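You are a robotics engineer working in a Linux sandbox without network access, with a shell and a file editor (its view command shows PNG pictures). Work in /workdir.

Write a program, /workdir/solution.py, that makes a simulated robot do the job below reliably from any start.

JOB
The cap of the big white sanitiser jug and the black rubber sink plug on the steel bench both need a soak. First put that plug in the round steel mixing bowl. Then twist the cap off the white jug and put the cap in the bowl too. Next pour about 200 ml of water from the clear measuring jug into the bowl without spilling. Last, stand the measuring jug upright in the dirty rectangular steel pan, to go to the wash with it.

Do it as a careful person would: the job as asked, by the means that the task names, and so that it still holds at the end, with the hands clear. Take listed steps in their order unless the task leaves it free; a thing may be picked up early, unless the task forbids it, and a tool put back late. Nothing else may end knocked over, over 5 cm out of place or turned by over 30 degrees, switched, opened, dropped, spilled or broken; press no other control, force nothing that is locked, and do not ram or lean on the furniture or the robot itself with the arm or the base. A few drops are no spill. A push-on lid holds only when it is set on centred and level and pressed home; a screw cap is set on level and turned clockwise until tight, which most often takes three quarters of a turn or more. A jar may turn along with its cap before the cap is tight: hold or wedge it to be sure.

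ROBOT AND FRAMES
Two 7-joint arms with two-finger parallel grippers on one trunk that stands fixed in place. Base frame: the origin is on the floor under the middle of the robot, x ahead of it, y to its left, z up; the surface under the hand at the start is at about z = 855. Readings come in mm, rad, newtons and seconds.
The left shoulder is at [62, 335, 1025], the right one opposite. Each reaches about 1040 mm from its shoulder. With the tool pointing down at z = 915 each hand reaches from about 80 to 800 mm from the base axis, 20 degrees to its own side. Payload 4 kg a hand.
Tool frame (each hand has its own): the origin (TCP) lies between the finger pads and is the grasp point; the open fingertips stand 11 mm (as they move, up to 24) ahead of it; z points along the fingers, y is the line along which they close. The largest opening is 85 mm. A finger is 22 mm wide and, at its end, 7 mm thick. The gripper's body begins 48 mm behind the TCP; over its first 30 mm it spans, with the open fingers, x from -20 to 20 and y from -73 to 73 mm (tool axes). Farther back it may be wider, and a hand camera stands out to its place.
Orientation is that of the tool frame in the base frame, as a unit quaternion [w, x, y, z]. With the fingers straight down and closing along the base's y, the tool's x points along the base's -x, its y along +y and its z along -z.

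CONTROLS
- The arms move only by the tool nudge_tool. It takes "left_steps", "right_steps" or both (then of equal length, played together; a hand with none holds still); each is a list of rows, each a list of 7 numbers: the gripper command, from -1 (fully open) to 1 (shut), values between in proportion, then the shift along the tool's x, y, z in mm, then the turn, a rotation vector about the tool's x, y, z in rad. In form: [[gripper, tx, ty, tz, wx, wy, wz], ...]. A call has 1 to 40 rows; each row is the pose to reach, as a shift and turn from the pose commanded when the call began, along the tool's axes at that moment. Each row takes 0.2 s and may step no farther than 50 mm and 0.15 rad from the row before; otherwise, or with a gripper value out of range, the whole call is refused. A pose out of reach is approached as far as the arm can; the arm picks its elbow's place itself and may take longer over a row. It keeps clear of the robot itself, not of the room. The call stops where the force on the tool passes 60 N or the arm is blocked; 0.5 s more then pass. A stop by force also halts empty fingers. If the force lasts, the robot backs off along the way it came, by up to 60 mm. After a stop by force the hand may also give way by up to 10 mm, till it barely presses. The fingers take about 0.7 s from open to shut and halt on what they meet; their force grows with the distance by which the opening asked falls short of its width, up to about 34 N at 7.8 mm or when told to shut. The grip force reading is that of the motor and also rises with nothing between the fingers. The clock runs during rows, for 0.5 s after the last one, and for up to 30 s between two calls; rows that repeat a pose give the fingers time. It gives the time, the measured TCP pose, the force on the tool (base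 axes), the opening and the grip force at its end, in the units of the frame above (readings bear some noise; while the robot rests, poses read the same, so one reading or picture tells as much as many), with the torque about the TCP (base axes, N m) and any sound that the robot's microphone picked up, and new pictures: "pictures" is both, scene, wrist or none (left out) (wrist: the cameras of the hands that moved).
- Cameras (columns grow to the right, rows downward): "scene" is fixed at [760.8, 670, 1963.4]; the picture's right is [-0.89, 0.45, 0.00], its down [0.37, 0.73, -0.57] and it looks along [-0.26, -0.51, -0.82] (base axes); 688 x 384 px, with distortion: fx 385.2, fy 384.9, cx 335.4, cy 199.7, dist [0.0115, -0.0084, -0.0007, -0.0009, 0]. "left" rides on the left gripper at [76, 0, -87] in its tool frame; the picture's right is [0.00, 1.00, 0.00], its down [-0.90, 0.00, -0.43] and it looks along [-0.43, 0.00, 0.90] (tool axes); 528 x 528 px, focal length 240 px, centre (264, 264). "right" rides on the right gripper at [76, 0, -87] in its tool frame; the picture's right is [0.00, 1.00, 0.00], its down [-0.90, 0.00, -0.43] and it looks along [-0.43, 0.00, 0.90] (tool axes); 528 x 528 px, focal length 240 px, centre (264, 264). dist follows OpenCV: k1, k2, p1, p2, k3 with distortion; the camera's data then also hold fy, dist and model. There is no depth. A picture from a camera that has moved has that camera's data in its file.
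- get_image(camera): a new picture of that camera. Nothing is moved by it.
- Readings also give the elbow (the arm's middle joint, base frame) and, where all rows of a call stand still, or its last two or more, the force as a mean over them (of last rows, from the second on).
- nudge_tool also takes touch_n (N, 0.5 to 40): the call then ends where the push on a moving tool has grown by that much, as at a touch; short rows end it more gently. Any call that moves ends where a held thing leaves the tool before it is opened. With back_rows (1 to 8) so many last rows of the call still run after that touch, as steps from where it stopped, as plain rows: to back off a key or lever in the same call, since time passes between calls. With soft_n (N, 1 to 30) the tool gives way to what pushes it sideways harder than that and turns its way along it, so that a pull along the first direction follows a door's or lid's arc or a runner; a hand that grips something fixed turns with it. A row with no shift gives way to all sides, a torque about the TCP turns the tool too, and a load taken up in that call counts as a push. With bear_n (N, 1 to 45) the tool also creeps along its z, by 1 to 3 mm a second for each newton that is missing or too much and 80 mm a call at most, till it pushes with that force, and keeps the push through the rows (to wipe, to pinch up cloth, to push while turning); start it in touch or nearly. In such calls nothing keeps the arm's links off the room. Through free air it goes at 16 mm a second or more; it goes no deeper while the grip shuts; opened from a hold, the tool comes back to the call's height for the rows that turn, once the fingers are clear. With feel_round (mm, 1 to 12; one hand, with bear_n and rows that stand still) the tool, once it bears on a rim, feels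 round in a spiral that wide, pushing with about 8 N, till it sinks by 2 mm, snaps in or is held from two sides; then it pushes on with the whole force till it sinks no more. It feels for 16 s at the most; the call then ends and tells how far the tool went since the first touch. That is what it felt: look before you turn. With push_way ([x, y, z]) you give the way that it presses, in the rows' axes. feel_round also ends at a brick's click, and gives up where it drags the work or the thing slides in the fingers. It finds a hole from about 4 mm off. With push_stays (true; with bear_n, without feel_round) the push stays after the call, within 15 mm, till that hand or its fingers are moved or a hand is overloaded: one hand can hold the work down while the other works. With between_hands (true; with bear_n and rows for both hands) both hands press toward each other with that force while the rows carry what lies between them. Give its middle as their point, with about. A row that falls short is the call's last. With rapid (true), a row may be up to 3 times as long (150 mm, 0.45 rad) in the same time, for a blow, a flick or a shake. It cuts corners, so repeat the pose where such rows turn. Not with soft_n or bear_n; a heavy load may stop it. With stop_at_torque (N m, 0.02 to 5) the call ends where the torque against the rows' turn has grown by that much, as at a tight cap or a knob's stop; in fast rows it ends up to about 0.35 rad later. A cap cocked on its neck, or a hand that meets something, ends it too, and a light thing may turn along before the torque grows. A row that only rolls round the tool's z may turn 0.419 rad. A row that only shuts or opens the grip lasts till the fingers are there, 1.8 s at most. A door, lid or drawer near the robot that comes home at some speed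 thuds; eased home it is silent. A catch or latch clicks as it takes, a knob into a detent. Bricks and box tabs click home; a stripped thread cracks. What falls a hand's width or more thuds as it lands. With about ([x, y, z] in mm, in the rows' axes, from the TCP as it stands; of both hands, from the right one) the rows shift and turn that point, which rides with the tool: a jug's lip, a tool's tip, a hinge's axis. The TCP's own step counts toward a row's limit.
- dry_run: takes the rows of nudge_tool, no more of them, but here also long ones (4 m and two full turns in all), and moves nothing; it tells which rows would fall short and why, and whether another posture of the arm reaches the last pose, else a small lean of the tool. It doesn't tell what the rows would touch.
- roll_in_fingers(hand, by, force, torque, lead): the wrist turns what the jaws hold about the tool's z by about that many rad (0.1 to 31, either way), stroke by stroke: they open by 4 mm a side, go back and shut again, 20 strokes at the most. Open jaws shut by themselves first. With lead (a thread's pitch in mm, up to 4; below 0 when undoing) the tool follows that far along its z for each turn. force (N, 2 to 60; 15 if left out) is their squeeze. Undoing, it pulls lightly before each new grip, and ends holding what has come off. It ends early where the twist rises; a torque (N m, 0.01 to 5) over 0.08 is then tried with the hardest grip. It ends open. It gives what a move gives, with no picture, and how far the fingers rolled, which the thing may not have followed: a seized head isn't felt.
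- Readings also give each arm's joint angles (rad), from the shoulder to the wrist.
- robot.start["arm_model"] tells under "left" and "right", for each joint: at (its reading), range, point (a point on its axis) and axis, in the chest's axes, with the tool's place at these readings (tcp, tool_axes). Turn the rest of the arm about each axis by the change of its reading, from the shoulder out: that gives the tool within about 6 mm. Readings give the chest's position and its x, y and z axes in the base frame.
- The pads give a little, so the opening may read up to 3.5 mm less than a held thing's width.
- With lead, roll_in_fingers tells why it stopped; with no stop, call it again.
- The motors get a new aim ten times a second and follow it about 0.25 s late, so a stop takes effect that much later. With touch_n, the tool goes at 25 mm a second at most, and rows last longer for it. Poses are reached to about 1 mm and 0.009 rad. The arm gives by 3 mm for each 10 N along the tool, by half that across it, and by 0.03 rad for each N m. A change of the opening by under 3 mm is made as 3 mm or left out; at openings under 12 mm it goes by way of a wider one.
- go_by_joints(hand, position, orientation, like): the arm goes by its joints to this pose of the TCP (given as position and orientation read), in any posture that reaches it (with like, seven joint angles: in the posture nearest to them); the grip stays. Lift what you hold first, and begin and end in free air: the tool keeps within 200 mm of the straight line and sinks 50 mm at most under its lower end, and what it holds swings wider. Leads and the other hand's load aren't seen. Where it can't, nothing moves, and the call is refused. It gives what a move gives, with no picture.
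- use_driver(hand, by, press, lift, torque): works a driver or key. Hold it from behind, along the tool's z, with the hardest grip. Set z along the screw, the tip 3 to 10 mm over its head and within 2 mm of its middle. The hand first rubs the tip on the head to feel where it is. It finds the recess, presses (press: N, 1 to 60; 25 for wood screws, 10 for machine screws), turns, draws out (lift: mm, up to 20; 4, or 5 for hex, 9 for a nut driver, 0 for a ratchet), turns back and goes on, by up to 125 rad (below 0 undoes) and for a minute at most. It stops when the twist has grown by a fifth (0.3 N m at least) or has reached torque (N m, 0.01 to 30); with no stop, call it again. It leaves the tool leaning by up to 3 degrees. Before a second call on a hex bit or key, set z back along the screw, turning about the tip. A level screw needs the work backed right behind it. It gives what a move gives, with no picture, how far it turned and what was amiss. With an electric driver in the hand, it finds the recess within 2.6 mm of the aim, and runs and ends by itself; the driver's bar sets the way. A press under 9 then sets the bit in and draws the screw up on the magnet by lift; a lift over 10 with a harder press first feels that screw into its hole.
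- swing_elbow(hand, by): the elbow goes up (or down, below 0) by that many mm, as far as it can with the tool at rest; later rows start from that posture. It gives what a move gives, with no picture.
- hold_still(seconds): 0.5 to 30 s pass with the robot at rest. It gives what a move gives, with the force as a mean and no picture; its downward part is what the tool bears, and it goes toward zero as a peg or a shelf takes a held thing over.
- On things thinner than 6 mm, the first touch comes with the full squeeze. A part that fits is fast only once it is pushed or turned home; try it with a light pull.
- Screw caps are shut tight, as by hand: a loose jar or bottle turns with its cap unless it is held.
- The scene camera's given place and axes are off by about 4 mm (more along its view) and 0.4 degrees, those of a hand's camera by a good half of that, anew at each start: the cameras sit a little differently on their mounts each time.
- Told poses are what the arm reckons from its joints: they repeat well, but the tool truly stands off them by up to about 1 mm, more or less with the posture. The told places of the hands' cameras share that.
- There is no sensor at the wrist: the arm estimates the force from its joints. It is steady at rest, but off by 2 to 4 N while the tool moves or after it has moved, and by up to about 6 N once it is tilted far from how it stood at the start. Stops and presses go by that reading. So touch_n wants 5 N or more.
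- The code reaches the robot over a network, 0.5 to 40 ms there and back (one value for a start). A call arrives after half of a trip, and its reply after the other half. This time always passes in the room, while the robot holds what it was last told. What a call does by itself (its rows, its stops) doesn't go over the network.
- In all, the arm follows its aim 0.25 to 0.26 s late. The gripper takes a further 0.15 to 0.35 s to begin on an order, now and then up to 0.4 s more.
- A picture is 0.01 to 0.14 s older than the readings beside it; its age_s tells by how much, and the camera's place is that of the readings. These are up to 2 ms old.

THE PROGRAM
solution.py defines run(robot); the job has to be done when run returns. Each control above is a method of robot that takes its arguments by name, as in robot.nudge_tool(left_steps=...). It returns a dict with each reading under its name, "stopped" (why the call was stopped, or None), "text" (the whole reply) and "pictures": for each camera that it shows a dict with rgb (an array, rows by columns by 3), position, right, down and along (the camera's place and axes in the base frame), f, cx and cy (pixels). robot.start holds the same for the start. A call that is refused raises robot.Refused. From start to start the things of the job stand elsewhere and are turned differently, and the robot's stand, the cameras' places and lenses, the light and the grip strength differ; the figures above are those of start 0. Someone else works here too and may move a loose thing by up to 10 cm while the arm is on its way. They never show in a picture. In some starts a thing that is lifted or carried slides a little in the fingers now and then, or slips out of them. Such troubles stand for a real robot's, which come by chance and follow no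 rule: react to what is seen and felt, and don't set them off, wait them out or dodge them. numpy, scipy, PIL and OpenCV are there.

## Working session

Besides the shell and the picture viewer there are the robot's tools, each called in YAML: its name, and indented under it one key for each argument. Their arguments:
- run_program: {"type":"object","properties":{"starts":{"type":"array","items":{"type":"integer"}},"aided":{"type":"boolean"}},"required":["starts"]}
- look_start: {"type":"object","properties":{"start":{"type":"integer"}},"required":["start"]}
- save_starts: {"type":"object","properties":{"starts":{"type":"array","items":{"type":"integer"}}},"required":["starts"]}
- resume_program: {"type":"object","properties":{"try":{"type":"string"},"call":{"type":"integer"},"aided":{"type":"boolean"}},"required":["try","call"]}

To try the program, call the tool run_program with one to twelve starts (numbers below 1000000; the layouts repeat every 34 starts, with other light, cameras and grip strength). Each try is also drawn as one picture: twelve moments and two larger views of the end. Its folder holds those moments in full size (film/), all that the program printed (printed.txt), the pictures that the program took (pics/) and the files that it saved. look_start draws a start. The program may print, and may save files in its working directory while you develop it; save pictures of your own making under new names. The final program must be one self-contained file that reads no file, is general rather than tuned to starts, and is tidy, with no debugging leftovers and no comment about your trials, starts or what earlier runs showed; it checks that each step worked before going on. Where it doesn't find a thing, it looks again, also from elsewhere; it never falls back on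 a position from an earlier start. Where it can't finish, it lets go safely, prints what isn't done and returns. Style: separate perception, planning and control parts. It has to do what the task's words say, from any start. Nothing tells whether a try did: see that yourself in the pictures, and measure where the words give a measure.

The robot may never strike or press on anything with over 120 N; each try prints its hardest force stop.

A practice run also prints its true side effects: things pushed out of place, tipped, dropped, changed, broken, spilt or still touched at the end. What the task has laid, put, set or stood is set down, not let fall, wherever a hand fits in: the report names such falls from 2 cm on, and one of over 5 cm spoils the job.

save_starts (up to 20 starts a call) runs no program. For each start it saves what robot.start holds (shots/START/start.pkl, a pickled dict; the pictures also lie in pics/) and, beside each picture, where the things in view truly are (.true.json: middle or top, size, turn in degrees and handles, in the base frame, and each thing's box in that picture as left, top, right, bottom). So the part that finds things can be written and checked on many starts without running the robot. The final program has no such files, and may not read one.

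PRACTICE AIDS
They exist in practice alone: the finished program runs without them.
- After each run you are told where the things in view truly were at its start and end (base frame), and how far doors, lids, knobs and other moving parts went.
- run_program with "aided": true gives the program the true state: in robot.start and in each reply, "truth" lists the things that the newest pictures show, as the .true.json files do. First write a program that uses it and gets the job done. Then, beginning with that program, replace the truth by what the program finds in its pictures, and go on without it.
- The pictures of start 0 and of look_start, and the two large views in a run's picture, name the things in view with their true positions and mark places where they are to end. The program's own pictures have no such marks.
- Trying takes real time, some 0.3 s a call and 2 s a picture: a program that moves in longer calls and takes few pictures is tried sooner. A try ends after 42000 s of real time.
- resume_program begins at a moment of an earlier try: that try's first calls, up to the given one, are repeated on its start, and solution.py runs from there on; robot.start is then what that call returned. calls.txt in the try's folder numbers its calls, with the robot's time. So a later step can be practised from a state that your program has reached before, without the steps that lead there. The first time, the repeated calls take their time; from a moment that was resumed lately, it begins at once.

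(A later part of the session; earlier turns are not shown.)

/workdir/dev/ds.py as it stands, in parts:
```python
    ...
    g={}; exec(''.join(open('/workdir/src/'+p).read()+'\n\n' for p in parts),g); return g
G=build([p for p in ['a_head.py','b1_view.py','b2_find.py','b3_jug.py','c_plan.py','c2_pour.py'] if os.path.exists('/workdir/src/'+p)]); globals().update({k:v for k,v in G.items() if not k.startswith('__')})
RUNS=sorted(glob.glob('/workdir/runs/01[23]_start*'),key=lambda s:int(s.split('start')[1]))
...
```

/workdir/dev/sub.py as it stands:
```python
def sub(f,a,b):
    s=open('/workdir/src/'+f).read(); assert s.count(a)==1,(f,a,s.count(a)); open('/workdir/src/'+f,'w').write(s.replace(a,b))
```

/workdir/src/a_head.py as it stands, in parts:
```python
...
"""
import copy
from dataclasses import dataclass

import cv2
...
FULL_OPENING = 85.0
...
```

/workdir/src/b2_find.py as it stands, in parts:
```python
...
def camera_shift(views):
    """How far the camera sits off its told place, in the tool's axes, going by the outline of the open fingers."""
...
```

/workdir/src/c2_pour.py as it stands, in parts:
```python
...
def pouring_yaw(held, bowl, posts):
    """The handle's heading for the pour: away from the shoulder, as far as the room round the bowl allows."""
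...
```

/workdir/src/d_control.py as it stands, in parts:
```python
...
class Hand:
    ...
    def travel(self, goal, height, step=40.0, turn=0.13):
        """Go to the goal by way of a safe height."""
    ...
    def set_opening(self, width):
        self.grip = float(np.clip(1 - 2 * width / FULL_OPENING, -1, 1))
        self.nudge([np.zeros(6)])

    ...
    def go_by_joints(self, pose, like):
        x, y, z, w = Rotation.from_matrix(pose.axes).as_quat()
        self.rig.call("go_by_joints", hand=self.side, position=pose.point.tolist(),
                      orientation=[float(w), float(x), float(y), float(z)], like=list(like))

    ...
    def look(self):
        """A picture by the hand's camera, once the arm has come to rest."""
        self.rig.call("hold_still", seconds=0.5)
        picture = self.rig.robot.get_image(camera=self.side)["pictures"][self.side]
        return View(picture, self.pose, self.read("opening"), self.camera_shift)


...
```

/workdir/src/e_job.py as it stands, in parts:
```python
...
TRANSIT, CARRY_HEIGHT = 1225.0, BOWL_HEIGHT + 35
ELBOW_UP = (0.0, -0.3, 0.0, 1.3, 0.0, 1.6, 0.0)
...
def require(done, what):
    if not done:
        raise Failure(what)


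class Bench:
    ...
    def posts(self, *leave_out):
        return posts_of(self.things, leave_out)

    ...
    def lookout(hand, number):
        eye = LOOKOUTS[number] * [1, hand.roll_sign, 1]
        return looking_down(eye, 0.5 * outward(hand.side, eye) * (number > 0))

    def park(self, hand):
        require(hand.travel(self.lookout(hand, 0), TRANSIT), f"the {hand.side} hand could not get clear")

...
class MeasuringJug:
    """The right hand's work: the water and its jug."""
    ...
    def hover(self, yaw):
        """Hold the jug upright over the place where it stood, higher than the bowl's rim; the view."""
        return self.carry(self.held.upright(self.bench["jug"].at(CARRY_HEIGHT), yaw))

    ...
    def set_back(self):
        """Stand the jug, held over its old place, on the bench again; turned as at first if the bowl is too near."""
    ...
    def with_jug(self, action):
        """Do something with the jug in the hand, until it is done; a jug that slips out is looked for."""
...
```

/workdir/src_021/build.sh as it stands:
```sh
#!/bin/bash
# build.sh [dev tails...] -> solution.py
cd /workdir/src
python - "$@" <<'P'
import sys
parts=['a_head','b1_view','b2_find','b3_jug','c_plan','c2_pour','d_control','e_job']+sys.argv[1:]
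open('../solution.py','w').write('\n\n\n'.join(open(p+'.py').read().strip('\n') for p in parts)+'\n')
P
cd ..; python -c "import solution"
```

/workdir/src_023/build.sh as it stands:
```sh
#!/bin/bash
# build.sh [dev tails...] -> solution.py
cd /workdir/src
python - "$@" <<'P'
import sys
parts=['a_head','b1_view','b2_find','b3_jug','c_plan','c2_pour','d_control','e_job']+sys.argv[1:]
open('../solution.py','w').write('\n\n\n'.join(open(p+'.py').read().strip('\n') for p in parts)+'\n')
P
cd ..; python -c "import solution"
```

```bash
cd /workdir; sed -n 1,300p src/e_job.py
```

```text
# ======================================================================================
# The job
# ======================================================================================

TRIES = 5
TRANSIT, CARRY_HEIGHT = 1225.0, BOWL_HEIGHT + 35
ELBOW_UP = (0.0, -0.3, 0.0, 1.3, 0.0, 1.6, 0.0)
LOOKOUTS = np.array([[340, 440, 1420], [400, 190, 1400], [470, 600, 1370], [480, 330, 1350], [340, 50, 1380]], float)
CALLED = {"plug": "the sink plug", "cap": "the cap", "bowl": "the mixing bowl", "sanitiser": "the sanitiser jug",
          "jug": "the measuring jug", "pan": "the pan"}


@dataclass
class Small:
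    """How a small thing is handled: the TCP's height over its foot, its width, and how it lies in the bowl."""
    grip_height: float
    width: float
    tolerance: float
    off_middle: float
    lies_on: float
    lean: float

    def foot_in(self, bowl):
        return bowl.at(self.lies_on) + self.off_middle * heading(outward("left", bowl.foot))

    def pose_in(self, bowl):
        toward = outward("left", bowl.foot)
        axes = leaning(toward, self.lean) @ pointing_down(toward)
        return Pose(self.foot_in(bowl) + 2 * UP - self.grip_height * axes[:, 2], axes)


# The plug is leaned on the bowl's wall, so that the water runs freely under it; the cap lies on the floor beside it.
SMALL = {"plug": Small(38.0, 19.0, 8.0, 48.0, 26.0, 0.43), "cap": Small(25.0, 44.0, 4.0, -30.0, BOWL_FLOOR, 0.0)}


def require(done, what):
    if not done:
        raise Failure(what)


class Bench:
    """What is known of the things on the bench, and the looking for them."""

    def __init__(self, rig):
        self.rig, self.things = rig, {}

    def __getitem__(self, name):
        return self.things[name]

    def posts(self, *leave_out):
        return posts_of(self.things, leave_out)

    @staticmethod
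    def lookout(hand, number):
        eye = LOOKOUTS[number] * [1, hand.roll_sign, 1]
        return looking_down(eye, 0.5 * outward(hand.side, eye) * (number > 0))

    def park(self, hand):
        require(hand.travel(self.lookout(hand, 0), TRANSIT), f"the {hand.side} hand could not get clear")

    def search(self, names, hands, not_at=()):
        """Look over the whole bench for things, from more places while one is missing; those not found."""
        views, missing = [], list(names)
        for numbers in ((1, 0), (2, 3, 4, 0)):
            for hand in hands:
                for number in numbers:
                    if hand.travel(self.lookout(hand, number), TRANSIT):
                        views.append(hand.look())
            for name in list(missing):
                shown = views if name in BULK or name == "pan" else without_bulk(views, self.things)
                thing = FINDERS[name].find(shown, keep_off=not_at)
                if thing:
                    self.things[name] = thing
                    missing.remove(name)
            if not missing:
                break
        return missing

    def survey(self, names, hands, not_at=()):
        missing = self.search(names, hands, not_at)
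        require(not missing, " and ".join(CALLED[name] for name in missing) + " could not be found")

    def moved(self, name, views):
        """Update a thing's place from views of it; how far it has moved, infinite where it isn't seen.

        A fainter match will do to confirm the place that is already known.
        """
        before, finder = self.things[name].foot, FINDERS[name]
        thing = finder.best(views, before)
        distance = flat_distance(thing.foot, before)
        if thing.score < finder.least * (0.5 if distance < 7 else 1):
            return np.inf
        self.things[name] = thing
        return distance

    def stays(self, name, hand, tolerance):
        """Whether the hand's camera sees the thing where it was; where it is not seen, it is searched for."""
        distance = self.moved(name, [hand.look()])
        if distance == np.inf:
            self.survey([name], [hand])
        return distance < tolerance


class SmallThings:
    """The left hand's work: the plug and the cap."""

    def __init__(self, bench, hand):
        self.bench, self.hand = bench, hand
        self.holding = self.free_spot = self.sanitiser_yaw = None

    def holds(self, name):
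        return self.hand.holds(SMALL[name].width, SMALL[name].tolerance)

    def take(self, name):
        """Shut the fingers on the thing; True where it is between them."""
        self.hand.set_opening(0)
        self.holding = name if self.holds(name) else None
        return self.holds(name)

    def release(self):
        self.hand.set_opening(min(max(self.hand.read("opening"), KNOB_WIDTH) + 14, FULL_OPENING))
        self.holding = None

    def pick_up(self, name):
        """Lift the thing off the bench."""
        bench, hand, small = self.bench, self.hand, SMALL[name]
        for _ in range(TRIES):
            pinch = best_pinch("left", bench[name].at(small.grip_height), bench.posts())
            require(hand.travel(pinch.at_height(TRANSIT), TRANSIT), f"{CALLED[name]} is out of reach")
            view = hand.look()
            if any([15 < bench.moved(other, [view]) < np.inf for other in (name, "sanitiser")]):
                continue
            require(hand.move(pinch.shifted(70 * UP)), f"the way to {CALLED[name]} is blocked")
            hand.set_opening(small.width + 36)
            if not bench.stays(name, hand, 15):
                continue
            pinch = Pose(bench[name].at(small.grip_height), pinch.axes)
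            hand.move(pinch.shifted(40 * UP))
            if hand.lower_to_touch(pinch, 8) < 6 and not 7 < bench.moved(name, [hand.look()]) < np.inf:
                self.free_spot = bench[name].foot
                if self.take(name) and hand.rise(pinch.point[2] + 60) and self.holds(name):
                    return
                self.let_go()
                hand.set_opening(small.width + 36)
            hand.rise(pinch.point[2] + 70)
        raise Failure(f"{CALLED[name]} could not be picked up")

    def set_in_bowl(self, name):
        """Carry the held thing to the bowl and set it down there; False where it slips out on the way."""
        bench, hand, small = self.bench, self.hand, SMALL[name]
        for _ in range(TRIES):
            arrived = hand.travel(small.pose_in(bench["bowl"]).at_height(BENCH + 215), TRANSIT, step=30)
            if not self.holds(name):
                return False
            require(arrived, "the way to the bowl is blocked")
            if not bench.stays("bowl", hand, 15):
                continue
            spot = small.pose_in(bench["bowl"])
            hand.move(spot.at_height(BENCH + 200))
            if hand.lower_to_touch(spot, 6) < 22:
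                self.release()
                return True
            hand.rise(BENCH + 215)
        raise Failure(f"{CALLED[name]} could not be set down in the bowl")

    def lies_in_bowl(self, name):
        bench, hand = self.bench, self.hand
        for back, aside in ((0, 0), (-50, 40), (30, -40)):
            toward = outward("left", bench["bowl"].foot)
            point = bench["bowl"].at(250) - back * heading(toward) + aside * heading(toward + np.pi / 2)
            hand.rise(point[2])
            require(hand.travel(Pose(point, pointing_down(toward)), TRANSIT), "the way to the bowl is blocked")
            hand.set_opening(FULL_OPENING)
            view = hand.look()
            bench.moved("bowl", [view])
            if IN_BOWL[name].find([view], bench["bowl"].foot, 60, z=BENCH + BOWL_FLOOR + 2):
                return True
        return False

    def deliver(self, name):
        """See the held thing into the bowl, and fetch it again where it has slipped out elsewhere."""
        for _ in range(TRIES):
            let_go_in_bowl = self.set_in_bowl(name)
            self.holding = None
            if self.lies_in_bowl(name):
                return
            if name == "cap" and self.centre_on_neck()[1]:
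                self.take_cap_off()
            elif not self.bench.search([name], [self.hand]):
                self.pick_up(name)
            else:
                return require(let_go_in_bowl, f"{CALLED[name]} slipped out and could not be found")
        raise Failure(f"{CALLED[name]} did not stay in the hand")

    def centre_on_neck(self):
        """Hover over the sanitiser jug with the wrist wound up for unscrewing; the jug, and if its cap is on."""
        bench, hand = self.bench, self.hand
        for _ in range(TRIES):
            point = bench["sanitiser"].at(SANITISER_HEIGHT + 55)
            require(hand.travel(Pose(point, pointing_down(outward("left", point))), TRANSIT), "the cap is out of reach")
            views, sightings = [], []
            for roll in (-0.3, 1.3, 2.85):
                hand.twist(roll - hand.roll)
                views.append(hand.look())
                if bench.moved("sanitiser", views[-1:]) > 15:
                    break
                sightings.append(bench["sanitiser"])
            if len(sightings) == 3:
                foot, misfit = without_camera_offset(views, sightings)
                if misfit < 2:
                    bench.things["sanitiser"] = Thing(foot, sanitiser_yaw(views, foot))
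                    return bench["sanitiser"], cap_is_on(views, foot)
            elif bench.moved("sanitiser", views[-1:]) == np.inf:
                bench.survey(["sanitiser"], [hand])
        raise Failure("the sanitiser jug's neck could not be made out")

    def reach_round_neck(self, sanitiser, height):
        """Lower the open fingers round the neck; True where the jug is still there."""
        hand = self.hand
        grip = Pose(sanitiser.at(height), pointing_down(azimuth(hand.pose.axes[:, 0])))
        hand.move(grip.at_height(hand.pose.point[2]))
        return hand.lower_to_touch(grip, 8) < 4 and self.bench.moved("sanitiser", [hand.look()]) < 9

    def unscrew(self, extra_press):
        """One long stroke on the gripped cap, pressing the jug on the bench so that it doesn't turn along."""
        hand = self.hand
        press = float(min(0.95 * hand.read("finger_force"), 34.0) + extra_press)
        start = hand.pose.point[2]
        hand.nudge([np.zeros(6)] * 6 + [[0, 0, 0, 0, 0, -0.025 * row] for row in range(1, 19)],
                   bear_n=press, push_stays=True)
        if hand.pose.point[2] < start - 18:
            return False
        hand.twist(-2.85 - hand.roll, rate=0.15, bear_n=18.0)
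        seated = hand.pose
        hand.follow(seated.shifted(3 * row * UP) for row in range(1, 8))
        if hand.load() < SANITISER_WEIGHT / 2:
            return True
        hand.move(seated, step=3.0)
        return False

    def take_cap_off(self):
        """Twist the cap off and lift it."""
        for attempt in range(TRIES):
            sanitiser, capped = self.centre_on_neck()
            if attempt and not capped:
                return
            if self.sanitiser_yaw is None:
                self.sanitiser_yaw = sanitiser.yaw
            turns_along = abs(self.sanitiser_turn(sanitiser)) > 0.4
            if self.reach_round_neck(sanitiser, SANITISER_HEIGHT + 3) and self.take("cap"):
                self.holding = None
                if self.unscrew(min(3.0 * attempt, 10.0) if turns_along else 0.0) and self.holds("cap"):
                    self.holding = "cap"
                    return
            self.hand.set_opening(FULL_OPENING)
            self.hand.rise(BENCH + SANITISER_HEIGHT + 55)
        raise Failure("the cap did not come off")

    def sanitiser_turn(self, sanitiser):
        """How far the sanitiser jug has turned since it was first seen closely."""
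        return 0.0 if None in (sanitiser.yaw, self.sanitiser_yaw) else wrap(sanitiser.yaw - self.sanitiser_yaw)

    def set_sanitiser_straight(self):
        """Turn the open jug back by its neck where it has turned along with the cap."""
        hand = self.hand
        for _ in range(3):
            sanitiser, _ = self.centre_on_neck()
            turn = self.sanitiser_turn(sanitiser)
            if abs(turn) < np.radians(18):
                return
            hand.twist(-turn / 2 - hand.roll)
            if self.reach_round_neck(sanitiser, SANITISER_HEIGHT):
                hand.set_opening(0)
                hand.twist(turn, rate=0.1)
                hand.set_opening(FULL_OPENING)
            hand.rise(BENCH + SANITISER_HEIGHT + 55)
        raise Failure("the sanitiser jug could not be turned back")

    def plug_into_bowl(self):
        self.pick_up("plug")
        self.deliver("plug")

    def cap_into_bowl(self):
        self.take_cap_off()
        self.deliver("cap")
        try:
            self.set_sanitiser_straight()
        except Failure as trouble:
            print(f"The sanitiser jug may stand turned: {trouble}.")
        self.bench.park(self.hand)

    def let_go(self):
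        """Set down what the hand holds, where the bench is free."""
        hand, name = self.hand, self.holding
        if name and self.holds(name):
            spot = best_pinch("left", self.free_spot + SMALL[name].grip_height * UP, self.bench.posts())
            hand.travel(spot.shifted(60 * UP), TRANSIT)
            hand.lower_to_touch(spot, 6)
        self.release()
```

```bash
cd /workdir; sed -n 300,560p src/e_job.py; cat src/z_log.py src/z_cal.py src/z_cyc.py src/z_pre.py src/z_slip.py
```

```text
class MeasuringJug:
    """The right hand's work: the water and its jug."""

    def __init__(self, bench, hand):
        self.bench, self.hand = bench, hand
        self.gripped = self.held = self.opening = self.level = None
        self.regrips = 0

    def inspect(self):
        """Look closely at the standing jug, for its handle and its water; True where both are made out."""
        bench, hand = self.bench, self.hand
        aim = bench["jug"].foot
        toward = outward("right", aim)
        views = []
        hand.rise(BENCH + 215)
        for back, aside, height in ((130, 0, 330), (45, -125, 305), (45, -70, 315), (45, 70, 315), (45, 125, 305)):
            pose = looking_down(aim - back * heading(toward) + aside * heading(toward + np.pi / 2) + height * UP, toward)
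            if clearance("right", pose, bench.posts("jug", "bowl")) > 20:
                require(hand.move(pose), "the measuring jug is out of reach")
                views.append(hand.look())
        require(len(views) > 2, "there is no room to look at the measuring jug")
        jug = TURNED_JUG.find(views, FINDERS["jug"].best(views, aim).foot, 6)
        if not jug:
            if not 15 < bench.moved("jug", views[-1:]) < np.inf:
                bench.survey(["jug"], [hand], not_at=[(aim, 40)])
            return False
        bench.things["jug"] = jug
        if flat_distance(jug.foot, aim) > 20:
            return False
        if self.level is None:
            level, clearness = standing_level(views[1:], jug)
            self.level = level if clearness > 0.25 else None
        return self.level is not None

    def grip(self):
        """Centre the open fingers on the handle that is between them, and shut them; True where they hold it."""
        hand = self.hand
        held, clearness = see_gripped_jug(hand.look(), self.bench["jug"])
        if clearness < GRIPPED_CLEARLY:
            return False
        hand.move(jug_pinch(held.standing(hand.pose), azimuth(hand.pose.axes[:, 0])), step=3.0)
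        hand.set_opening(0)
        held, clearness = see_gripped_jug(hand.look(), self.bench["jug"])
        if hand.holds(JUG_GRIP_WIDTH, 3) and clearness > GRIPPED_CLEARLY:
            self.gripped, self.held, self.opening = held, held, hand.read("opening")
        return self.held is not None

    def pick_up(self):
        bench, hand = self.bench, self.hand
        for _ in range(TRIES):
            if not self.inspect():
                continue
            jug = bench["jug"]
            pinch = jug_pinch(jug, outward("right", jug.foot))
            require(hand.move(pinch.shifted(80 * UP)), "the measuring jug is out of reach")
            hand.set_opening(70)
            if not TURNED_JUG.find([hand.look()], jug.foot, 6):
                continue
            if hand.lower_to_touch(pinch, 7) < 4 and self.grip():
                return
            hand.set_opening(70)
            hand.rise(pinch.point[2] + 80, step=15)
        raise Failure("the measuring jug could not be picked up")

    def check_grip(self):
        """See how the jug sits in the fingers now; the view."""
        if not self.hand.holds(JUG_GRIP_WIDTH, 7):
            self.held = None
            raise Slipped("the measuring jug slipped out of the hand")
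        view = self.hand.look()
        held, clearness = see_carried_jug(view, self.gripped)
        if clearness > CARRIED_CLEARLY:
            self.held = held
        return view

    def carry(self, pose, step=20.0, turn=0.08):
        arrived = self.hand.move(pose, step, turn)
        view = self.check_grip()
        require(arrived, "the measuring jug's way is blocked")
        return view

    def handle_yaw(self):
        return self.held.yaw(self.hand.pose)

    def hover(self, yaw):
        """Hold the jug upright over the place where it stood, higher than the bowl's rim; the view."""
        return self.carry(self.held.upright(self.bench["jug"].at(CARRY_HEIGHT), yaw))

    def lower(self, foot, yaw):
        """Lower the jug till it stands; False where something is in the way."""
        return self.hand.lower_to_touch(self.held.upright(foot - 25 * UP, yaw), 6) < 25 + 12

    def release(self):
        self.hand.set_opening(68)
        self.held = None
        self.hand.rise(max(self.hand.pose.point[2] + 30, BENCH + 215), step=15)

    def needs_new_grip(self):
        """Whether the jug has slid far down, or its handle to the pad's edge, where the fingers close further."""
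        slid = np.linalg.norm(self.held.foot - self.gripped.foot)
        return self.regrips < TRIES - 2 and (slid > 22 or self.hand.read("opening") < self.opening - 1.15)

    def set_back(self):
        """Stand the jug, held over its old place, on the bench again; turned as at first if the bowl is too near."""
        jug, yaw = self.bench["jug"], self.handle_yaw()
        if clearance("right", self.held.upright(jug.foot, yaw), self.bench.posts("jug")) < 8:
            yaw = jug.yaw
            self.hover(yaw)
        if self.lower(jug.foot, yaw):
            self.release()

    def lift(self):
        """Have the jug hang well gripped over its place."""
        while True:
            if not self.held:
                self.pick_up()
            self.hover(self.handle_yaw())
            if not self.needs_new_grip():
                return
            self.regrips += 1
            self.set_back()

    def with_jug(self, action):
        """Do something with the jug in the hand, until it is done; a jug that slips out is looked for."""
        for _ in range(TRIES):
            try:
                self.lift()
                if action():
                    return True
            except Slipped:
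                self.release()
        return False

    def bring_over_bowl(self, steepest):
        """Hold the jug tipped over the bowl, short of spilling; its yaw and tilt."""
        bench = self.bench
        for _ in range(TRIES):
            yaw = pouring_yaw(self.held, bench["bowl"], bench.posts("bowl", "jug"))
            self.hover(yaw)
            tilt, pose = entry(self.held, bench["bowl"], yaw, steepest)
            view = self.carry(pose, turn=0.06)
            distance = bench.moved("bowl", without_bulk([view, bench.rig.left.look()], {"sanitiser": bench["sanitiser"]}))
            if distance < 15:
                return yaw, tilt
            if distance == np.inf:
                self.hover(yaw)
                bench.survey(["bowl"], [bench.rig.left])
        raise Failure("the bowl could not be made out for the pour")

    def tip(self, yaw, start, end, rate):
        count = int(abs(end - start) / rate) + 1
        tilts = np.linspace(start, end, count + 1)[1:]
        return self.hand.follow(pouring(self.held, self.bench["bowl"], yaw, tilt) for tilt in tilts)

    def pour_once(self):
        """Tip the jug slowly to where it keeps all but the water asked for; True where that much is seen gone."""
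        keep = volume_at(self.level) - POUR_ML
        first_drop, last_tilt = tilt_keeping(volume_at(self.level)), tilt_keeping(keep)
        yaw, carried = self.bring_over_bowl(first_drop - np.radians(9))
        if self.needs_new_grip():
            return False
        free = self.tip(yaw, carried, first_drop - np.radians(4), np.radians(1.5))
        for aim in (last_tilt - np.radians(2.5), last_tilt, last_tilt):
            self.check_grip()
            tilt = self.held.tilt(self.hand.pose)
            if free and aim > tilt + np.radians(0.4):
                free = self.tip(yaw, tilt, aim, POUR_RATE)
        self.tip(yaw, self.held.tilt(self.hand.pose), carried, np.radians(3))
        self.hand.move(entry(self.held, self.bench["bowl"], yaw, carried)[1], 15, 0.06)
        level, clearness = held_level(self.hover(yaw), self.held)
        return volume_at(level) < keep + 45 if clearness > 0.3 else free

    def pour(self):
        require(self.with_jug(self.pour_once), "too little water was seen to leave the measuring jug")

    def set_in_pan(self):
        """Stand the jug in the pan and let go; True where it is then seen standing there."""
        bench, hand = self.bench, self.hand
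        for _ in range(TRIES):
            aim, yaw = bench["pan"].foot, outward("right", bench["pan"].foot) + np.pi
            above = self.held.upright(aim + CARRY_HEIGHT * UP - 20 * heading(yaw), yaw)
            distance = bench.moved("pan", [self.carry(above, 25, 0.1)])
            if distance == np.inf:
                bench.survey(["pan"], [hand])
            if distance > 25:
                continue
            foot = (aim + bench["pan"].foot) / 2 + PAN_FLOOR * UP - 20 * heading(yaw)
            if self.lower(foot, yaw):
                self.release()
                return self.stands_in_pan(foot, yaw)
            hand.rise(above.point[2], step=15)
        raise Failure("the measuring jug could not be set down in the pan")

    def stands_in_pan(self, foot, yaw):
        bench, hand = self.bench, self.hand
        for back, aside in ((110, 0), (40, 80), (40, -80)):
            eye = foot + back * heading(yaw) + aside * heading(yaw + np.pi / 2) + 350 * UP
            hand.move(looking_down(eye, yaw + np.pi))
            view = hand.look()
            bench.moved("pan", [view])
            jug = TURNED_JUG.find([view], foot, 24, z=foot[2])
            if jug:
                bench.things["jug"] = Thing(np.append(jug.foot[:2], BENCH), jug.yaw)
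                return flat_distance(jug.foot, bench["pan"].foot) < 85
        raise Failure("the measuring jug is not seen standing in the pan")

    def stand_in_pan(self):
        require(self.with_jug(self.set_in_pan), "the measuring jug could not be stood in the pan")
        self.bench.park(self.hand)

    def let_go(self):
        """Stand the held jug back where it stood."""
        if self.held:
            jug = self.bench["jug"]
            self.hand.rise(BENCH + 290, step=15)
            self.hand.move(self.held.upright(jug.at(CARRY_HEIGHT), jug.yaw), 20, 0.08)
            self.lower(jug.foot, jug.yaw)
            self.release()


def run(robot):
    rig = Rig(robot)
    bench = Bench(rig)
    small, jug = SmallThings(bench, rig.left), MeasuringJug(bench, rig.right)

    def look_round():
        for hand in (rig.left, rig.right):
            try:
                hand.go_by_joints(bench.lookout(hand, 0), ELBOW_UP)
            except robot.Refused:
                bench.park(hand)
            hand.set_opening(FULL_OPENING)
            hand.camera_shift = camera_shift([hand.look()])
        bench.survey(["bowl", "sanitiser", "pan", "plug", "jug"], [rig.left, rig.right])

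    def give_up():
        for worker in (small, jug):
            try:
                worker.let_go()
                bench.park(worker.hand)
            except (Failure, robot.Refused) as trouble:
                print(f"While letting go: {trouble}.")

    steps = [("find the things", look_round), ("put the plug in the bowl", small.plug_into_bowl),
             ("put the cap in the bowl", small.cap_into_bowl), ("pour the water", jug.pour),
             ("stand the measuring jug in the pan", jug.stand_in_pan)]
    for number, (_, step) in enumerate(steps):
        try:
            step()
        except (Failure, robot.Refused) as trouble:
            print(f"Stopped: {trouble}. Not done: " + "; ".join(what for what, _ in steps[number:]) + ".")
            return give_up()
    print("Done.")
import pickle, sys, time
T, N, LOG = {}, [0], []
def note(rep):
    for t in rep.get('truth') or []: T[t['name']] = t
def P(*a):
    open('trace.txt', 'a').write(' '.join(str(np.round(x, 2)) if isinstance(x, (float, np.ndarray)) else str(x) for x in a) + '\n')
_call = Rig.call
def call(self, control, **a):
    if not T: note(self.robot.start)
    r = _call(self, control, **a); note(r)
    if r.get('stopped'): P('  stop', r['clock'], r['stopped'])
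    return r
Rig.call = call
def look(self):
    self.rig.call("hold_still", seconds=0.5)
    r = self.rig.robot.get_image(camera=self.side); note(r); tag = sys._getframe(1).f_code.co_name
    if tag in ('<listcomp>', 'stays', 'check_grip'): tag = sys._getframe(2).f_code.co_name + '-' + tag
    pickle.dump({'shift': self.camera_shift, 'pic': r['pictures'][self.side], 'truth': dict(T), 'cam': self.side, 'state': {k: v for k, v in self.rig.readings.items() if k not in ('pictures', 'truth', 'text')}}, open(f'v_{N[0]:03d}_{self.side}_{tag}.pkl', 'wb'))
    P('look', N[0], self.side, tag, self.rig.readings['clock']); N[0] += 1
    return View(r['pictures'][self.side], self.pose, self.read("opening"), self.camera_shift)
Hand.look = look
_best = Finder.best
def best(self, views, *a, **k):
    t = _best(self, views, *a, **k); P('  find', self.merit.__name__, t.foot, float(np.degrees(t.yaw)), float(t.score)); return t
Finder.best = best
_fit = fit_held_jug
def fit_held_jug(view, held, *a):
    h, s = _fit(view, held, *a); P('  held', h.foot - held.foot, 'sag', float(np.degrees(turn_of(held.axes.T @ h.axes))[1]), 'tilt', float(np.degrees(h.tilt(view.tool))), 'true', T.get('measuring jug', {}).get('tilt'), float(s)); return h, s
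_sl = standing_level
def standing_level(*a):
    r = _sl(*a); P('  level', float(r[0]), float(r[1])); return r
_follow = Hand.follow
def follow(self, path, **o):
    r = _follow(self, path, **o)
    if not r and 'touch_n' not in o: P('  short', self.side, self.pose.point, self.read('joint angles'), self.rig.readings['text'][:300])
    return r
Hand.follow = follow
_hl = held_level
def held_level(*a):
    r = _hl(*a); P('  heldlevel', float(r[0]), float(r[1]), 'ml', float(volume_at(r[0]))); return r
def dump(self):
    bench, R = self.bench, self.hand
    def merit(p):
        p = np.append(p, BENCH); q = turned(-bench['pan'].yaw * UP) @ (p - bench['pan'].foot)
        return min(flat_distance(p, bench['bowl'].foot) - 150, max(abs(q[0]) - 162, abs(q[1]) - 132), flat_distance(p, SHOULDER['right']) - 430)
    lip = np.append(max(grid(np.arange(450., 640, 10), np.arange(-450., 0, 10)), key=merit), BENCH)
    yaw = outward('right', lip); B = Thing(lip - 50 * heading(yaw)); print('dump at', lip, merit(lip[:2]))
    self.hover(yaw); tilt, pose = entry(self.held, B, yaw, np.radians(55)); R.move(pose, 30, .12)
    R.follow(pouring(self.held, B, yaw, t).shifted(15 * UP) for t in np.radians(list(np.arange(62, 98, 5.)) + [98] * 8))
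MeasuringJug.stand_in_pan = dump
def run(robot):
    rig = Rig(robot); bench = Bench(rig); small, jug = SmallThings(bench, rig.left), MeasuringJug(bench, rig.right); L, R = rig.left, rig.right
    for hand in (L, R): hand.go_by_joints(bench.lookout(hand, 0), ELBOW_UP)
    bench.survey(["bowl", "sanitiser", "pan", "plug", "jug"], [L, R])
    _c = Rig.call; out = []
    def call(self, control, **a):
        r = _c(self, control, **a)
        if 'left the tool' in (r.get('stopped') or ''): print('SLIP', out, r['clock'], r['left_position'], r['right_position'])
        return r
    Rig.call = call
    try:
        for name in ('plug', 'cap'):
            if name == 'cap': small.take_cap_off()
            else: small.pick_up(name)
            for i in range(0 if name == 'plug' else 2):
                out[:] = [name, i]
                L.rise(TRANSIT)
                if small.holds(name): small.let_go()
                else: print('lost', name, i); L.look(); print(T['sink plug' if name == 'plug' else 'lid']); small.deliver(name); break
                L.rise(1100); bench.things[name] = Thing(small.free_spot); small.pick_up(name)
            else: small.deliver(name)
        bench.park(L); print('jug')
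        for i in range(3):
            out[:] = ['jug', i]; jug.lift(); y = jug.handle_yaw()
            if i == 0:
                yaw = pouring_yaw(jug.held, bench['bowl'], bench.posts('bowl', 'jug')); jug.hover(yaw)
                t, pose = entry(jug.held, bench['bowl'], yaw, tilt_keeping(volume_at(jug.level)) - np.radians(9)); s = R.pose
                path = straight_path('right', s, pose, R.roll, 60, .15) + [pouring(jug.held, bench['bowl'], yaw, x) for x in np.arange(t, 1.42, .08)]
                r = robot.dry_run(right_steps=[[1.0, *map(float, s.axes.T @ (p.point - s.point)), *map(float, turn_of(s.axes.T @ p.axes))] for p in path])
                print('entry', round(np.degrees(t)), len(path), r['text'][:150]); jug.hover(y)
            if i < 2: jug.lower(bench['jug'].foot, y); jug.release()
        jug.stand_in_pan(); print('ok')
    except Failure as e: print('FAIL', out, e)
def _stop(self): raise Failure('no pour')
MeasuringJug.pour = _stop
def run(robot):
    rig = Rig(robot); R = rig.right; R.grip = 1.0
    rig.call('hold_still', seconds=0.5)
    for i in range(8):
        r = R.nudge([[0, 0, -18., 0, 0, 0]])
        v = R.look(); j = T['measuring jug']
        print(r['clock'], r['right_position'], r['right_opening'], r['right_finger_force'], r['right_wrist_force'][2], np.round(np.array(j['centre']) - r['right_position']), j['tilt'], r['stopped'])
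        if r['stopped']: break
```

```bash
cd /workdir; cat dev/sub.py; cat dev/t31.py; cat dev/tr.sh; ls runs | tail -15; du -sh runs; df -h . | tail -1
```

```text
def sub(f,a,b):
    s=open('/workdir/src/'+f).read(); assert s.count(a)==1,(f,a,s.count(a)); open('/workdir/src/'+f,'w').write(s.replace(a,b))
import sys; sys.path.insert(0,'/workdir/dev')
from ds import *
from multiprocessing import Pool
def one(run):
    out=[]; g=None; fs=sorted(glob.glob(run+'/v_*right*.pkl'))
    for f in fs:
        if not ('pick_up' in f or 'check_grip' in f): continue
        v=view(f); t=v.truth['measuring jug']; o=v.state['right_opening']
        if o>55: continue
        h=v.tool.axes.T@(np.array(t['handles'][0])-v.tool.point); c=v.tool.axes.T@(np.array(t['centre'])-v.tool.point)
        if 'pick_up' in f: g,s=see_gripped_jug(v,th(v,'jug')); H=g; out.append('||')
        else: H,s=see_carried_jug(v,g)
        e=H.foot+H.axes@[100,0,105.]; tr=h+(h-c)*.25
        out.append(f"{'*' if 'pour' in f else ''}{tr[0]:.0f}/{e[0]:.0f},{(H.foot-g.foot)[2]:.0f}")
    return run[5:].replace('_start','s')+' '+' '.join(out)
with Pool(2) as p: print('\n'.join(p.map(one,sum([sorted(glob.glob(f'runs/{r}_start*')) for r in sys.argv[1:]],[]))))
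#!/bin/bash
# tr.sh rundir [from-look-number]
grep -v -e "^look.*survey" $1/trace.txt | sed 's/ clock:.*//' | cut -c1-110 | awk -v n=${2:-0} '/^look/{on=($2>=n); if(on) printf "\n%s %s:", $2,$4; next}{sub(/^ +find /,""); gsub(/_merit/,""); gsub(/ 855\. */,""); gsub(/ +/," "); if(on||n==0) printf " %s;", $0}'; echo
022_start12
022_start7
022_start8
023_start1
023_start10
023_start12
023_start14
023_start2
023_start20
023_start24
023_start25
023_start4
023_start7
023_start8
023_start9
5.2G	runs
/dev/vda        252G  6.7G   75G   9% /
```

```bash
cd /workdir; python - <<'P'
import sys; sys.path.insert(0,'dev')
from sub import sub
sub('e_job.py','for back, aside in ((0, 0), (-50, 40), (30, -40)):','for back, aside in ((30, -40), (0, 0), (-50, 40)):')
sub('e_job.py','''    def search(self, names, hands, not_at=()):''','''    def wake(self, hand):
        """Bring an arm into its working posture, and find how its camera sits on the hand."""
        with suppress(self.rig.robot.Refused):
            hand.go_by_joints(self.lookout(hand, 0), ELBOW_UP)
        hand.set_opening(FULL_OPENING)
        views = [hand.look() for number in (0, 4) if hand.travel(self.lookout(hand, number), TRANSIT)]
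        require(views, f"the {hand.side} hand could not get clear")
        hand.camera_shift = camera_shift(views)

    def search(self, names, hands, not_at=()):''')
sub('e_job.py','''        for hand in (rig.left, rig.right):
            try:
                hand.go_by_joints(bench.lookout(hand, 0), ELBOW_UP)
            except robot.Refused:
                bench.park(hand)
            hand.set_opening(FULL_OPENING)
            hand.camera_shift = camera_shift([hand.look()])
''','''        for hand in (rig.left, rig.right):
            bench.wake(hand)
''')
sub('a_head.py','import copy\n','import copy\nfrom contextlib import suppress\n')
P
grep -n "LOOKOUTS" src/e_job.py
```

```text
8:LOOKOUTS = np.array([[340, 440, 1420], [400, 190, 1400], [470, 600, 1370], [480, 330, 1350], [340, 50, 1380]], float)
55:        eye = LOOKOUTS[number] * [1, hand.roll_sign, 1]
```

```bash
cd /workdir; python - <<'P'
import sys; sys.path.insert(0,'dev')
from sub import sub
sub('e_job.py','for number in (0, 4) if hand','for number in (2, 0) if hand')
P
cat > src/z_nop.py <<'E'
def _nopour(self):
    print('shift', np.round(self.bench.rig.left.camera_shift, 1), np.round(self.hand.camera_shift, 1))
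    def once():
        self.hover(pouring_yaw(self.held, self.bench['bowl'], self.bench.posts('bowl', 'jug')))
        self.set_back(); return True
    require(self.with_jug(once), 'x')
MeasuringJug.pour = _nopour
E
src/build.sh z_log z_nop
```

```text
(no output)
```

run_program:
  starts: [12,3,5,16,21,27,30,32]
  aided: true

```text
start 12: the program ran to its end; ended at 313 s after 185 calls; force stops 0; side effects: none; picture: runs/024_start12/film.png
truly, at the start (base frame, mm): sink plug middle [338.0, 674.0, 871.0], turned -160.0 degrees; steel mixing bowl middle [410.0, 159.0, 917.0], turned -88.0 degrees; white sanitiser jug middle [360.0, 476.0, 1001.0], turned 96.0 degrees; lid middle [362.0, 476.0, 1143.0], turned 96.0 degrees; measuring jug middle [519.0, -83.0, 927.0], turned -18.0 degrees; gastro pan top [609.0, -397.0, 859.0], turned 158.0 degrees; steam pan middle [609.0, -397.0, 905.0], turned 158.0 degrees
truly, at the end (base frame, mm): sink plug middle [442.0, 146.0, 893.0], turned 116.0 degrees; steel mixing bowl middle [410.0, 159.0, 917.0], turned -88.0 degrees; white sanitiser jug middle [360.0, 476.0, 1001.0], turned 96.0 degrees; lid middle [381.0, 177.0, 867.0], turned -154.0 degrees; measuring jug middle [611.0, -396.0, 931.0], turned 178.0 degrees; gastro pan top [609.0, -397.0, 859.0], turned 158.0 degrees
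truly, parts that move: utensil drawer slides from 0 (shut) to 400 (open) mm: 0 at the start, 0 to 0 on the way, 0 at the end; dish soap pump slides from 0 (shut) to 20 (open) mm: -0 at the start, -0 to -0 on the way, -0 at the end; dial turns from 0 (shut) to 355 (open) degrees: 0 at the start, 0 to 0 on the way, 0 at the end
shift [ 2.7  0.2 -1.7] [-0.1 -0.3 -1.5]
Done.

start 3: the program ran to its end; ended at 356 s after 231 calls; force stops 0; side effects: none; picture: runs/024_start3/film.png
truly, at the start (base frame, mm): sink plug middle [450.0, 592.0, 871.0], turned -92.0 degrees; steel mixing bowl middle [505.0, 65.0, 917.0], turned 7.0 degrees; white sanitiser jug middle [440.0, 402.0, 1001.0], turned -68.0 degrees; lid middle [438.0, 401.0, 1143.0], turned -68.0 degrees; measuring jug middle [397.0, -179.0, 927.0], turned -89.0 degrees; gastro pan top [503.0, -506.0, 859.0], turned 173.0 degrees; steam pan middle [503.0, -506.0, 905.0], turned 173.0 degrees
truly, at the end (base frame, mm): sink plug middle [538.0, 48.0, 894.0], turned -160.0 degrees; steel mixing bowl middle [505.0, 65.0, 917.0], turned 7.0 degrees; white sanitiser jug middle [440.0, 402.0, 1001.0], turned -68.0 degrees; lid middle [478.0, 83.0, 867.0], turned 58.0 degrees; measuring jug middle [509.0, -507.0, 931.0], turned 159.0 degrees; gastro pan top [503.0, -506.0, 859.0], turned 173.0 degrees
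truly, parts that move: sanitiser pump slides from 0 (shut) to 20 (open) mm: -0 at the start, -0 to -0 on the way, -0 at the end; dish soap pump slides from 0 (shut) to 20 (open) mm: -0 at the start, -0 to -0 on the way, -0 at the end; utensil drawer slides from 0 (shut) to 400 (open) mm: 0 at the start, 0 to 0 on the way, 0 at the end; towel drawer slides from 0 (shut) to 400 (open) mm: 0 at the start, 0 to 0 on the way, 0 at the end; cutlery drawer slides from 0 (shut) to 400 (open) mm: 0 at the start, 0 to 0 on the way, 0 at the end
shift [ 0.2 -1.4  1.7] [ 0.3 -0.2 -0.3]
Done.

start 5: the program ran to its end; ended at 313 s after 186 calls; force stops 0; side effects: none; picture: runs/024_start5/film.png
truly, at the start (base frame, mm): sink plug middle [377.0, 620.0, 871.0], turned -94.0 degrees; steel mixing bowl middle [448.0, 149.0, 917.0], turned -90.0 degrees; white sanitiser jug middle [477.0, 434.0, 1001.0], turned -125.0 degrees; lid middle [475.0, 435.0, 1143.0], turned -125.0 degrees; measuring jug middle [381.0, -108.0, 927.0], turned -172.0 degrees; gastro pan top [608.0, -433.0, 859.0], turned -40.0 degrees; steam pan middle [608.0, -433.0, 905.0], turned -40.0 degrees
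truly, at the end (base frame, mm): sink plug middle [478.0, 136.0, 892.0], turned -159.0 degrees; steel mixing bowl middle [448.0, 149.0, 917.0], turned -90.0 degrees; white sanitiser jug middle [477.0, 434.0, 1001.0], turned -125.0 degrees; lid middle [418.0, 160.0, 871.0], turned 0.0 degrees; measuring jug middle [613.0, -434.0, 931.0], turned 172.0 degrees; gastro pan top [608.0, -433.0, 859.0], turned -40.0 degrees
truly, parts that move: utensil drawer slides from 0 (shut) to 400 (open) mm: 0 at the start, 0 to 0 on the way, 0 at the end; towel drawer slides from 0 (shut) to 400 (open) mm: 0 at the start, 0 to 0 on the way, 0 at the end; cutlery drawer slides from 0 (shut) to 400 (open) mm: 0 at the start, 0 to 0 on the way, 0 at the end; dial turns from 0 (shut) to 355 (open) degrees: 0 at the start, 0 to 0 on the way, 0 at the end
shift [ 1.3 -1.3 -3.2] [-0.7  3.1  2.1]
Done.

start 16: the program ran to its end; ended at 360 s after 220 calls; force stops 0; side effects: none; picture: runs/024_start16/film.png
truly, at the start (base frame, mm): sink plug middle [471.0, 576.0, 871.0], turned -109.0 degrees; steel mixing bowl middle [404.0, -29.0, 917.0], turned -173.0 degrees; white sanitiser jug middle [469.0, 224.0, 1001.0], turned 86.0 degrees; lid middle [471.0, 224.0, 1143.0], turned 86.0 degrees; measuring jug middle [413.0, -283.0, 927.0], turned 176.0 degrees; gastro pan top [445.0, -512.0, 859.0], turned -1.0 degrees
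truly, at the end (base frame, mm): sink plug middle [410.0, -34.0, 878.0], turned 171.0 degrees; steel mixing bowl middle [404.0, -29.0, 917.0], turned -173.0 degrees; white sanitiser jug middle [469.0, 224.0, 1001.0], turned 86.0 degrees; lid middle [385.0, -3.0, 875.0], turned -133.0 degrees; measuring jug middle [451.0, -515.0, 931.0], turned 157.0 degrees; gastro pan top [445.0, -512.0, 859.0], turned -1.0 degrees; steam pan middle [445.0, -512.0, 905.0], turned -1.0 degrees
truly, parts that move: utensil drawer slides from 0 (shut) to 400 (open) mm: 0 at the start, 0 to 0 on the way, 0 at the end; towel drawer slides from 0 (shut) to 400 (open) mm: 0 at the start, 0 to 0 on the way, 0 at the end; cutlery drawer slides from 0 (shut) to 400 (open) mm: 0 at the start, 0 to 0 on the way, 0 at the end
shift [-2.2  0.3 -1.9] [-1.  -1.6  4.8]
Done.

start 21: the program ran to its end; ended at 312 s after 185 calls; force stops 0; side effects: none; picture: runs/024_start21/film.png
truly, at the start (base frame, mm): sink plug middle [409.0, 718.0, 871.0], turned 135.0 degrees; steel mixing bowl middle [432.0, 95.0, 917.0], turned 167.0 degrees; white sanitiser jug middle [510.0, 437.0, 1001.0], turned -129.0 degrees; lid middle [508.0, 438.0, 1143.0], turned -129.0 degrees; measuring jug middle [427.0, -184.0, 927.0], turned 151.0 degrees; gastro pan top [681.0, -410.0, 859.0], turned -90.0 degrees; steam pan middle [681.0, -410.0, 905.0], turned -90.0 degrees
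truly, at the end (base frame, mm): sink plug middle [463.0, 76.0, 894.0], turned 54.0 degrees; steel mixing bowl middle [432.0, 95.0, 917.0], turned 167.0 degrees; white sanitiser jug middle [509.0, 436.0, 1001.0], turned -129.0 degrees; lid middle [406.0, 114.0, 867.0], turned -7.0 degrees; measuring jug middle [684.0, -409.0, 931.0], turned 173.0 degrees; gastro pan top [681.0, -410.0, 859.0], turned -90.0 degrees
truly, parts that move: utensil drawer slides from 0 (shut) to 400 (open) mm: 0 at the start, 0 to 0 on the way, 0 at the end; towel drawer slides from 0 (shut) to 400 (open) mm: 0 at the start, 0 to 0 on the way, 0 at the end; cutlery drawer slides from 0 (shut) to 400 (open) mm: 0 at the start, 0 to 0 on the way, 0 at the end; dial turns from 0 (shut) to 355 (open) degrees: 0 at the start, 0 to 0 on the way, 0 at the end
shift [-0.8 -2.3  2.3] [-0.4 -1.2  2.8]
Done.

start 27: the program ran to its end; ended at 298 s after 185 calls; force stops 0; side effects: none; picture: runs/024_start27/film.png
truly, at the start (base frame, mm): sink plug middle [444.0, 467.0, 871.0], turned 161.0 degrees; steel mixing bowl middle [487.0, -30.0, 917.0], turned 86.0 degrees; white sanitiser jug middle [485.0, 229.0, 1001.0], turned 149.0 degrees; lid middle [486.0, 231.0, 1143.0], turned 149.0 degrees; measuring jug middle [412.0, -296.0, 927.0], turned 81.0 degrees; gastro pan top [650.0, -510.0, 859.0], turned -90.0 degrees
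truly, at the end (base frame, mm): sink plug middle [509.0, -48.0, 890.0], turned 98.0 degrees; steel mixing bowl middle [487.0, -30.0, 917.0], turned 86.0 degrees; white sanitiser jug middle [485.0, 229.0, 1001.0], turned 149.0 degrees; lid middle [463.0, -6.0, 872.0], turned -68.0 degrees; measuring jug middle [653.0, -512.0, 931.0], turned 168.0 degrees; gastro pan top [650.0, -510.0, 859.0], turned -90.0 degrees
truly, parts that move: utensil drawer slides from 0 (shut) to 400 (open) mm: 0 at the start, 0 to 0 on the way, 0 at the end; towel drawer slides from 0 (shut) to 400 (open) mm: 0 at the start, 0 to 0 on the way, 0 at the end; cutlery drawer slides from 0 (shut) to 400 (open) mm: 0 at the start, 0 to 0 on the way, 0 at the end; dial turns from 0 (shut) to 355 (open) degrees: 0 at the start, 0 to 0 on the way, 0 at the end
shift [-1.7 -1.8 -1. ] [2.  3.5 0.4]
Done.

start 30: the program ran to its end; ended at 324 s after 197 calls; force stops 0; side effects: none; picture: runs/024_start30/film.png
truly, at the start (base frame, mm): sink plug middle [431.0, 539.0, 871.0], turned -149.0 degrees; steel mixing bowl middle [472.0, 37.0, 917.0], turned -170.0 degrees; white sanitiser jug middle [432.0, 317.0, 1001.0], turned -49.0 degrees; lid middle [430.0, 316.0, 1143.0], turned -49.0 degrees; measuring jug middle [391.0, -279.0, 927.0], turned -9.0 degrees; gastro pan top [658.0, -408.0, 859.0], turned 88.0 degrees; steam pan middle [658.0, -408.0, 905.0], turned 88.0 degrees
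truly, at the end (base frame, mm): sink plug middle [493.0, 25.0, 888.0], turned 130.0 degrees; steel mixing bowl middle [472.0, 37.0, 917.0], turned -171.0 degrees; white sanitiser jug middle [432.0, 318.0, 1001.0], turned -49.0 degrees; lid middle [446.0, 59.0, 872.0], turned 87.0 degrees; measuring jug middle [661.0, -407.0, 931.0], turned 175.0 degrees; gastro pan top [658.0, -408.0, 859.0], turned 87.0 degrees
truly, parts that move: utensil drawer slides from 0 (shut) to 400 (open) mm: 0 at the start, 0 to 0 on the way, 0 at the end; sanitiser pump slides from 0 (shut) to 20 (open) mm: -0 at the start, -0 to -0 on the way, -0 at the end; towel drawer slides from 0 (shut) to 400 (open) mm: 0 at the start, 0 to 0 on the way, 0 at the end; cutlery drawer slides from 0 (shut) to 400 (open) mm: 0 at the start, 0 to 0 on the way, 0 at the end; dial turns from 0 (shut) to 355 (open) degrees: 0 at the start, 0 to 0 on the way, 0 at the end
shift [-1.8 -1.1 -0.5] [ 2.5  0.2 -3.5]
Done.

start 32: the program ran to its end; ended at 305 s after 186 calls; force stops 0; side effects: none; picture: runs/024_start32/film.png
truly, at the start (base frame, mm): sink plug middle [478.0, 618.0, 871.0], turned 92.0 degrees; steel mixing bowl middle [500.0, 17.0, 917.0], turned -98.0 degrees; white sanitiser jug middle [498.0, 302.0, 1001.0], turned 93.0 degrees; lid middle [500.0, 302.0, 1143.0], turned 93.0 degrees; measuring jug middle [424.0, -303.0, 927.0], turned 18.0 degrees; gastro pan top [691.0, -460.0, 859.0], turned -90.0 degrees
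truly, at the end (base frame, mm): sink plug middle [530.0, -3.0, 893.0], turned 21.0 degrees; steel mixing bowl middle [500.0, 17.0, 917.0], turned -98.0 degrees; white sanitiser jug middle [498.0, 302.0, 1001.0], turned 93.0 degrees; lid middle [477.0, 31.0, 871.0], turned -137.0 degrees; measuring jug middle [694.0, -459.0, 931.0], turned 170.0 degrees; gastro pan top [691.0, -460.0, 859.0], turned -90.0 degrees
truly, parts that move: utensil drawer slides from 0 (shut) to 400 (open) mm: 0 at the start, 0 to 0 on the way, 0 at the end; towel drawer slides from 0 (shut) to 400 (open) mm: 0 at the start, 0 to 0 on the way, 0 at the end; cutlery drawer slides from 0 (shut) to 400 (open) mm: 0 at the start, 0 to 0 on the way, 0 at the end; dial turns from 0 (shut) to 355 (open) degrees: 0 at the start, 0 to 0 on the way, 0 at the end
shift [-0.5  0.  -0.5] [0.7 1.5 3.6]
Done.
```

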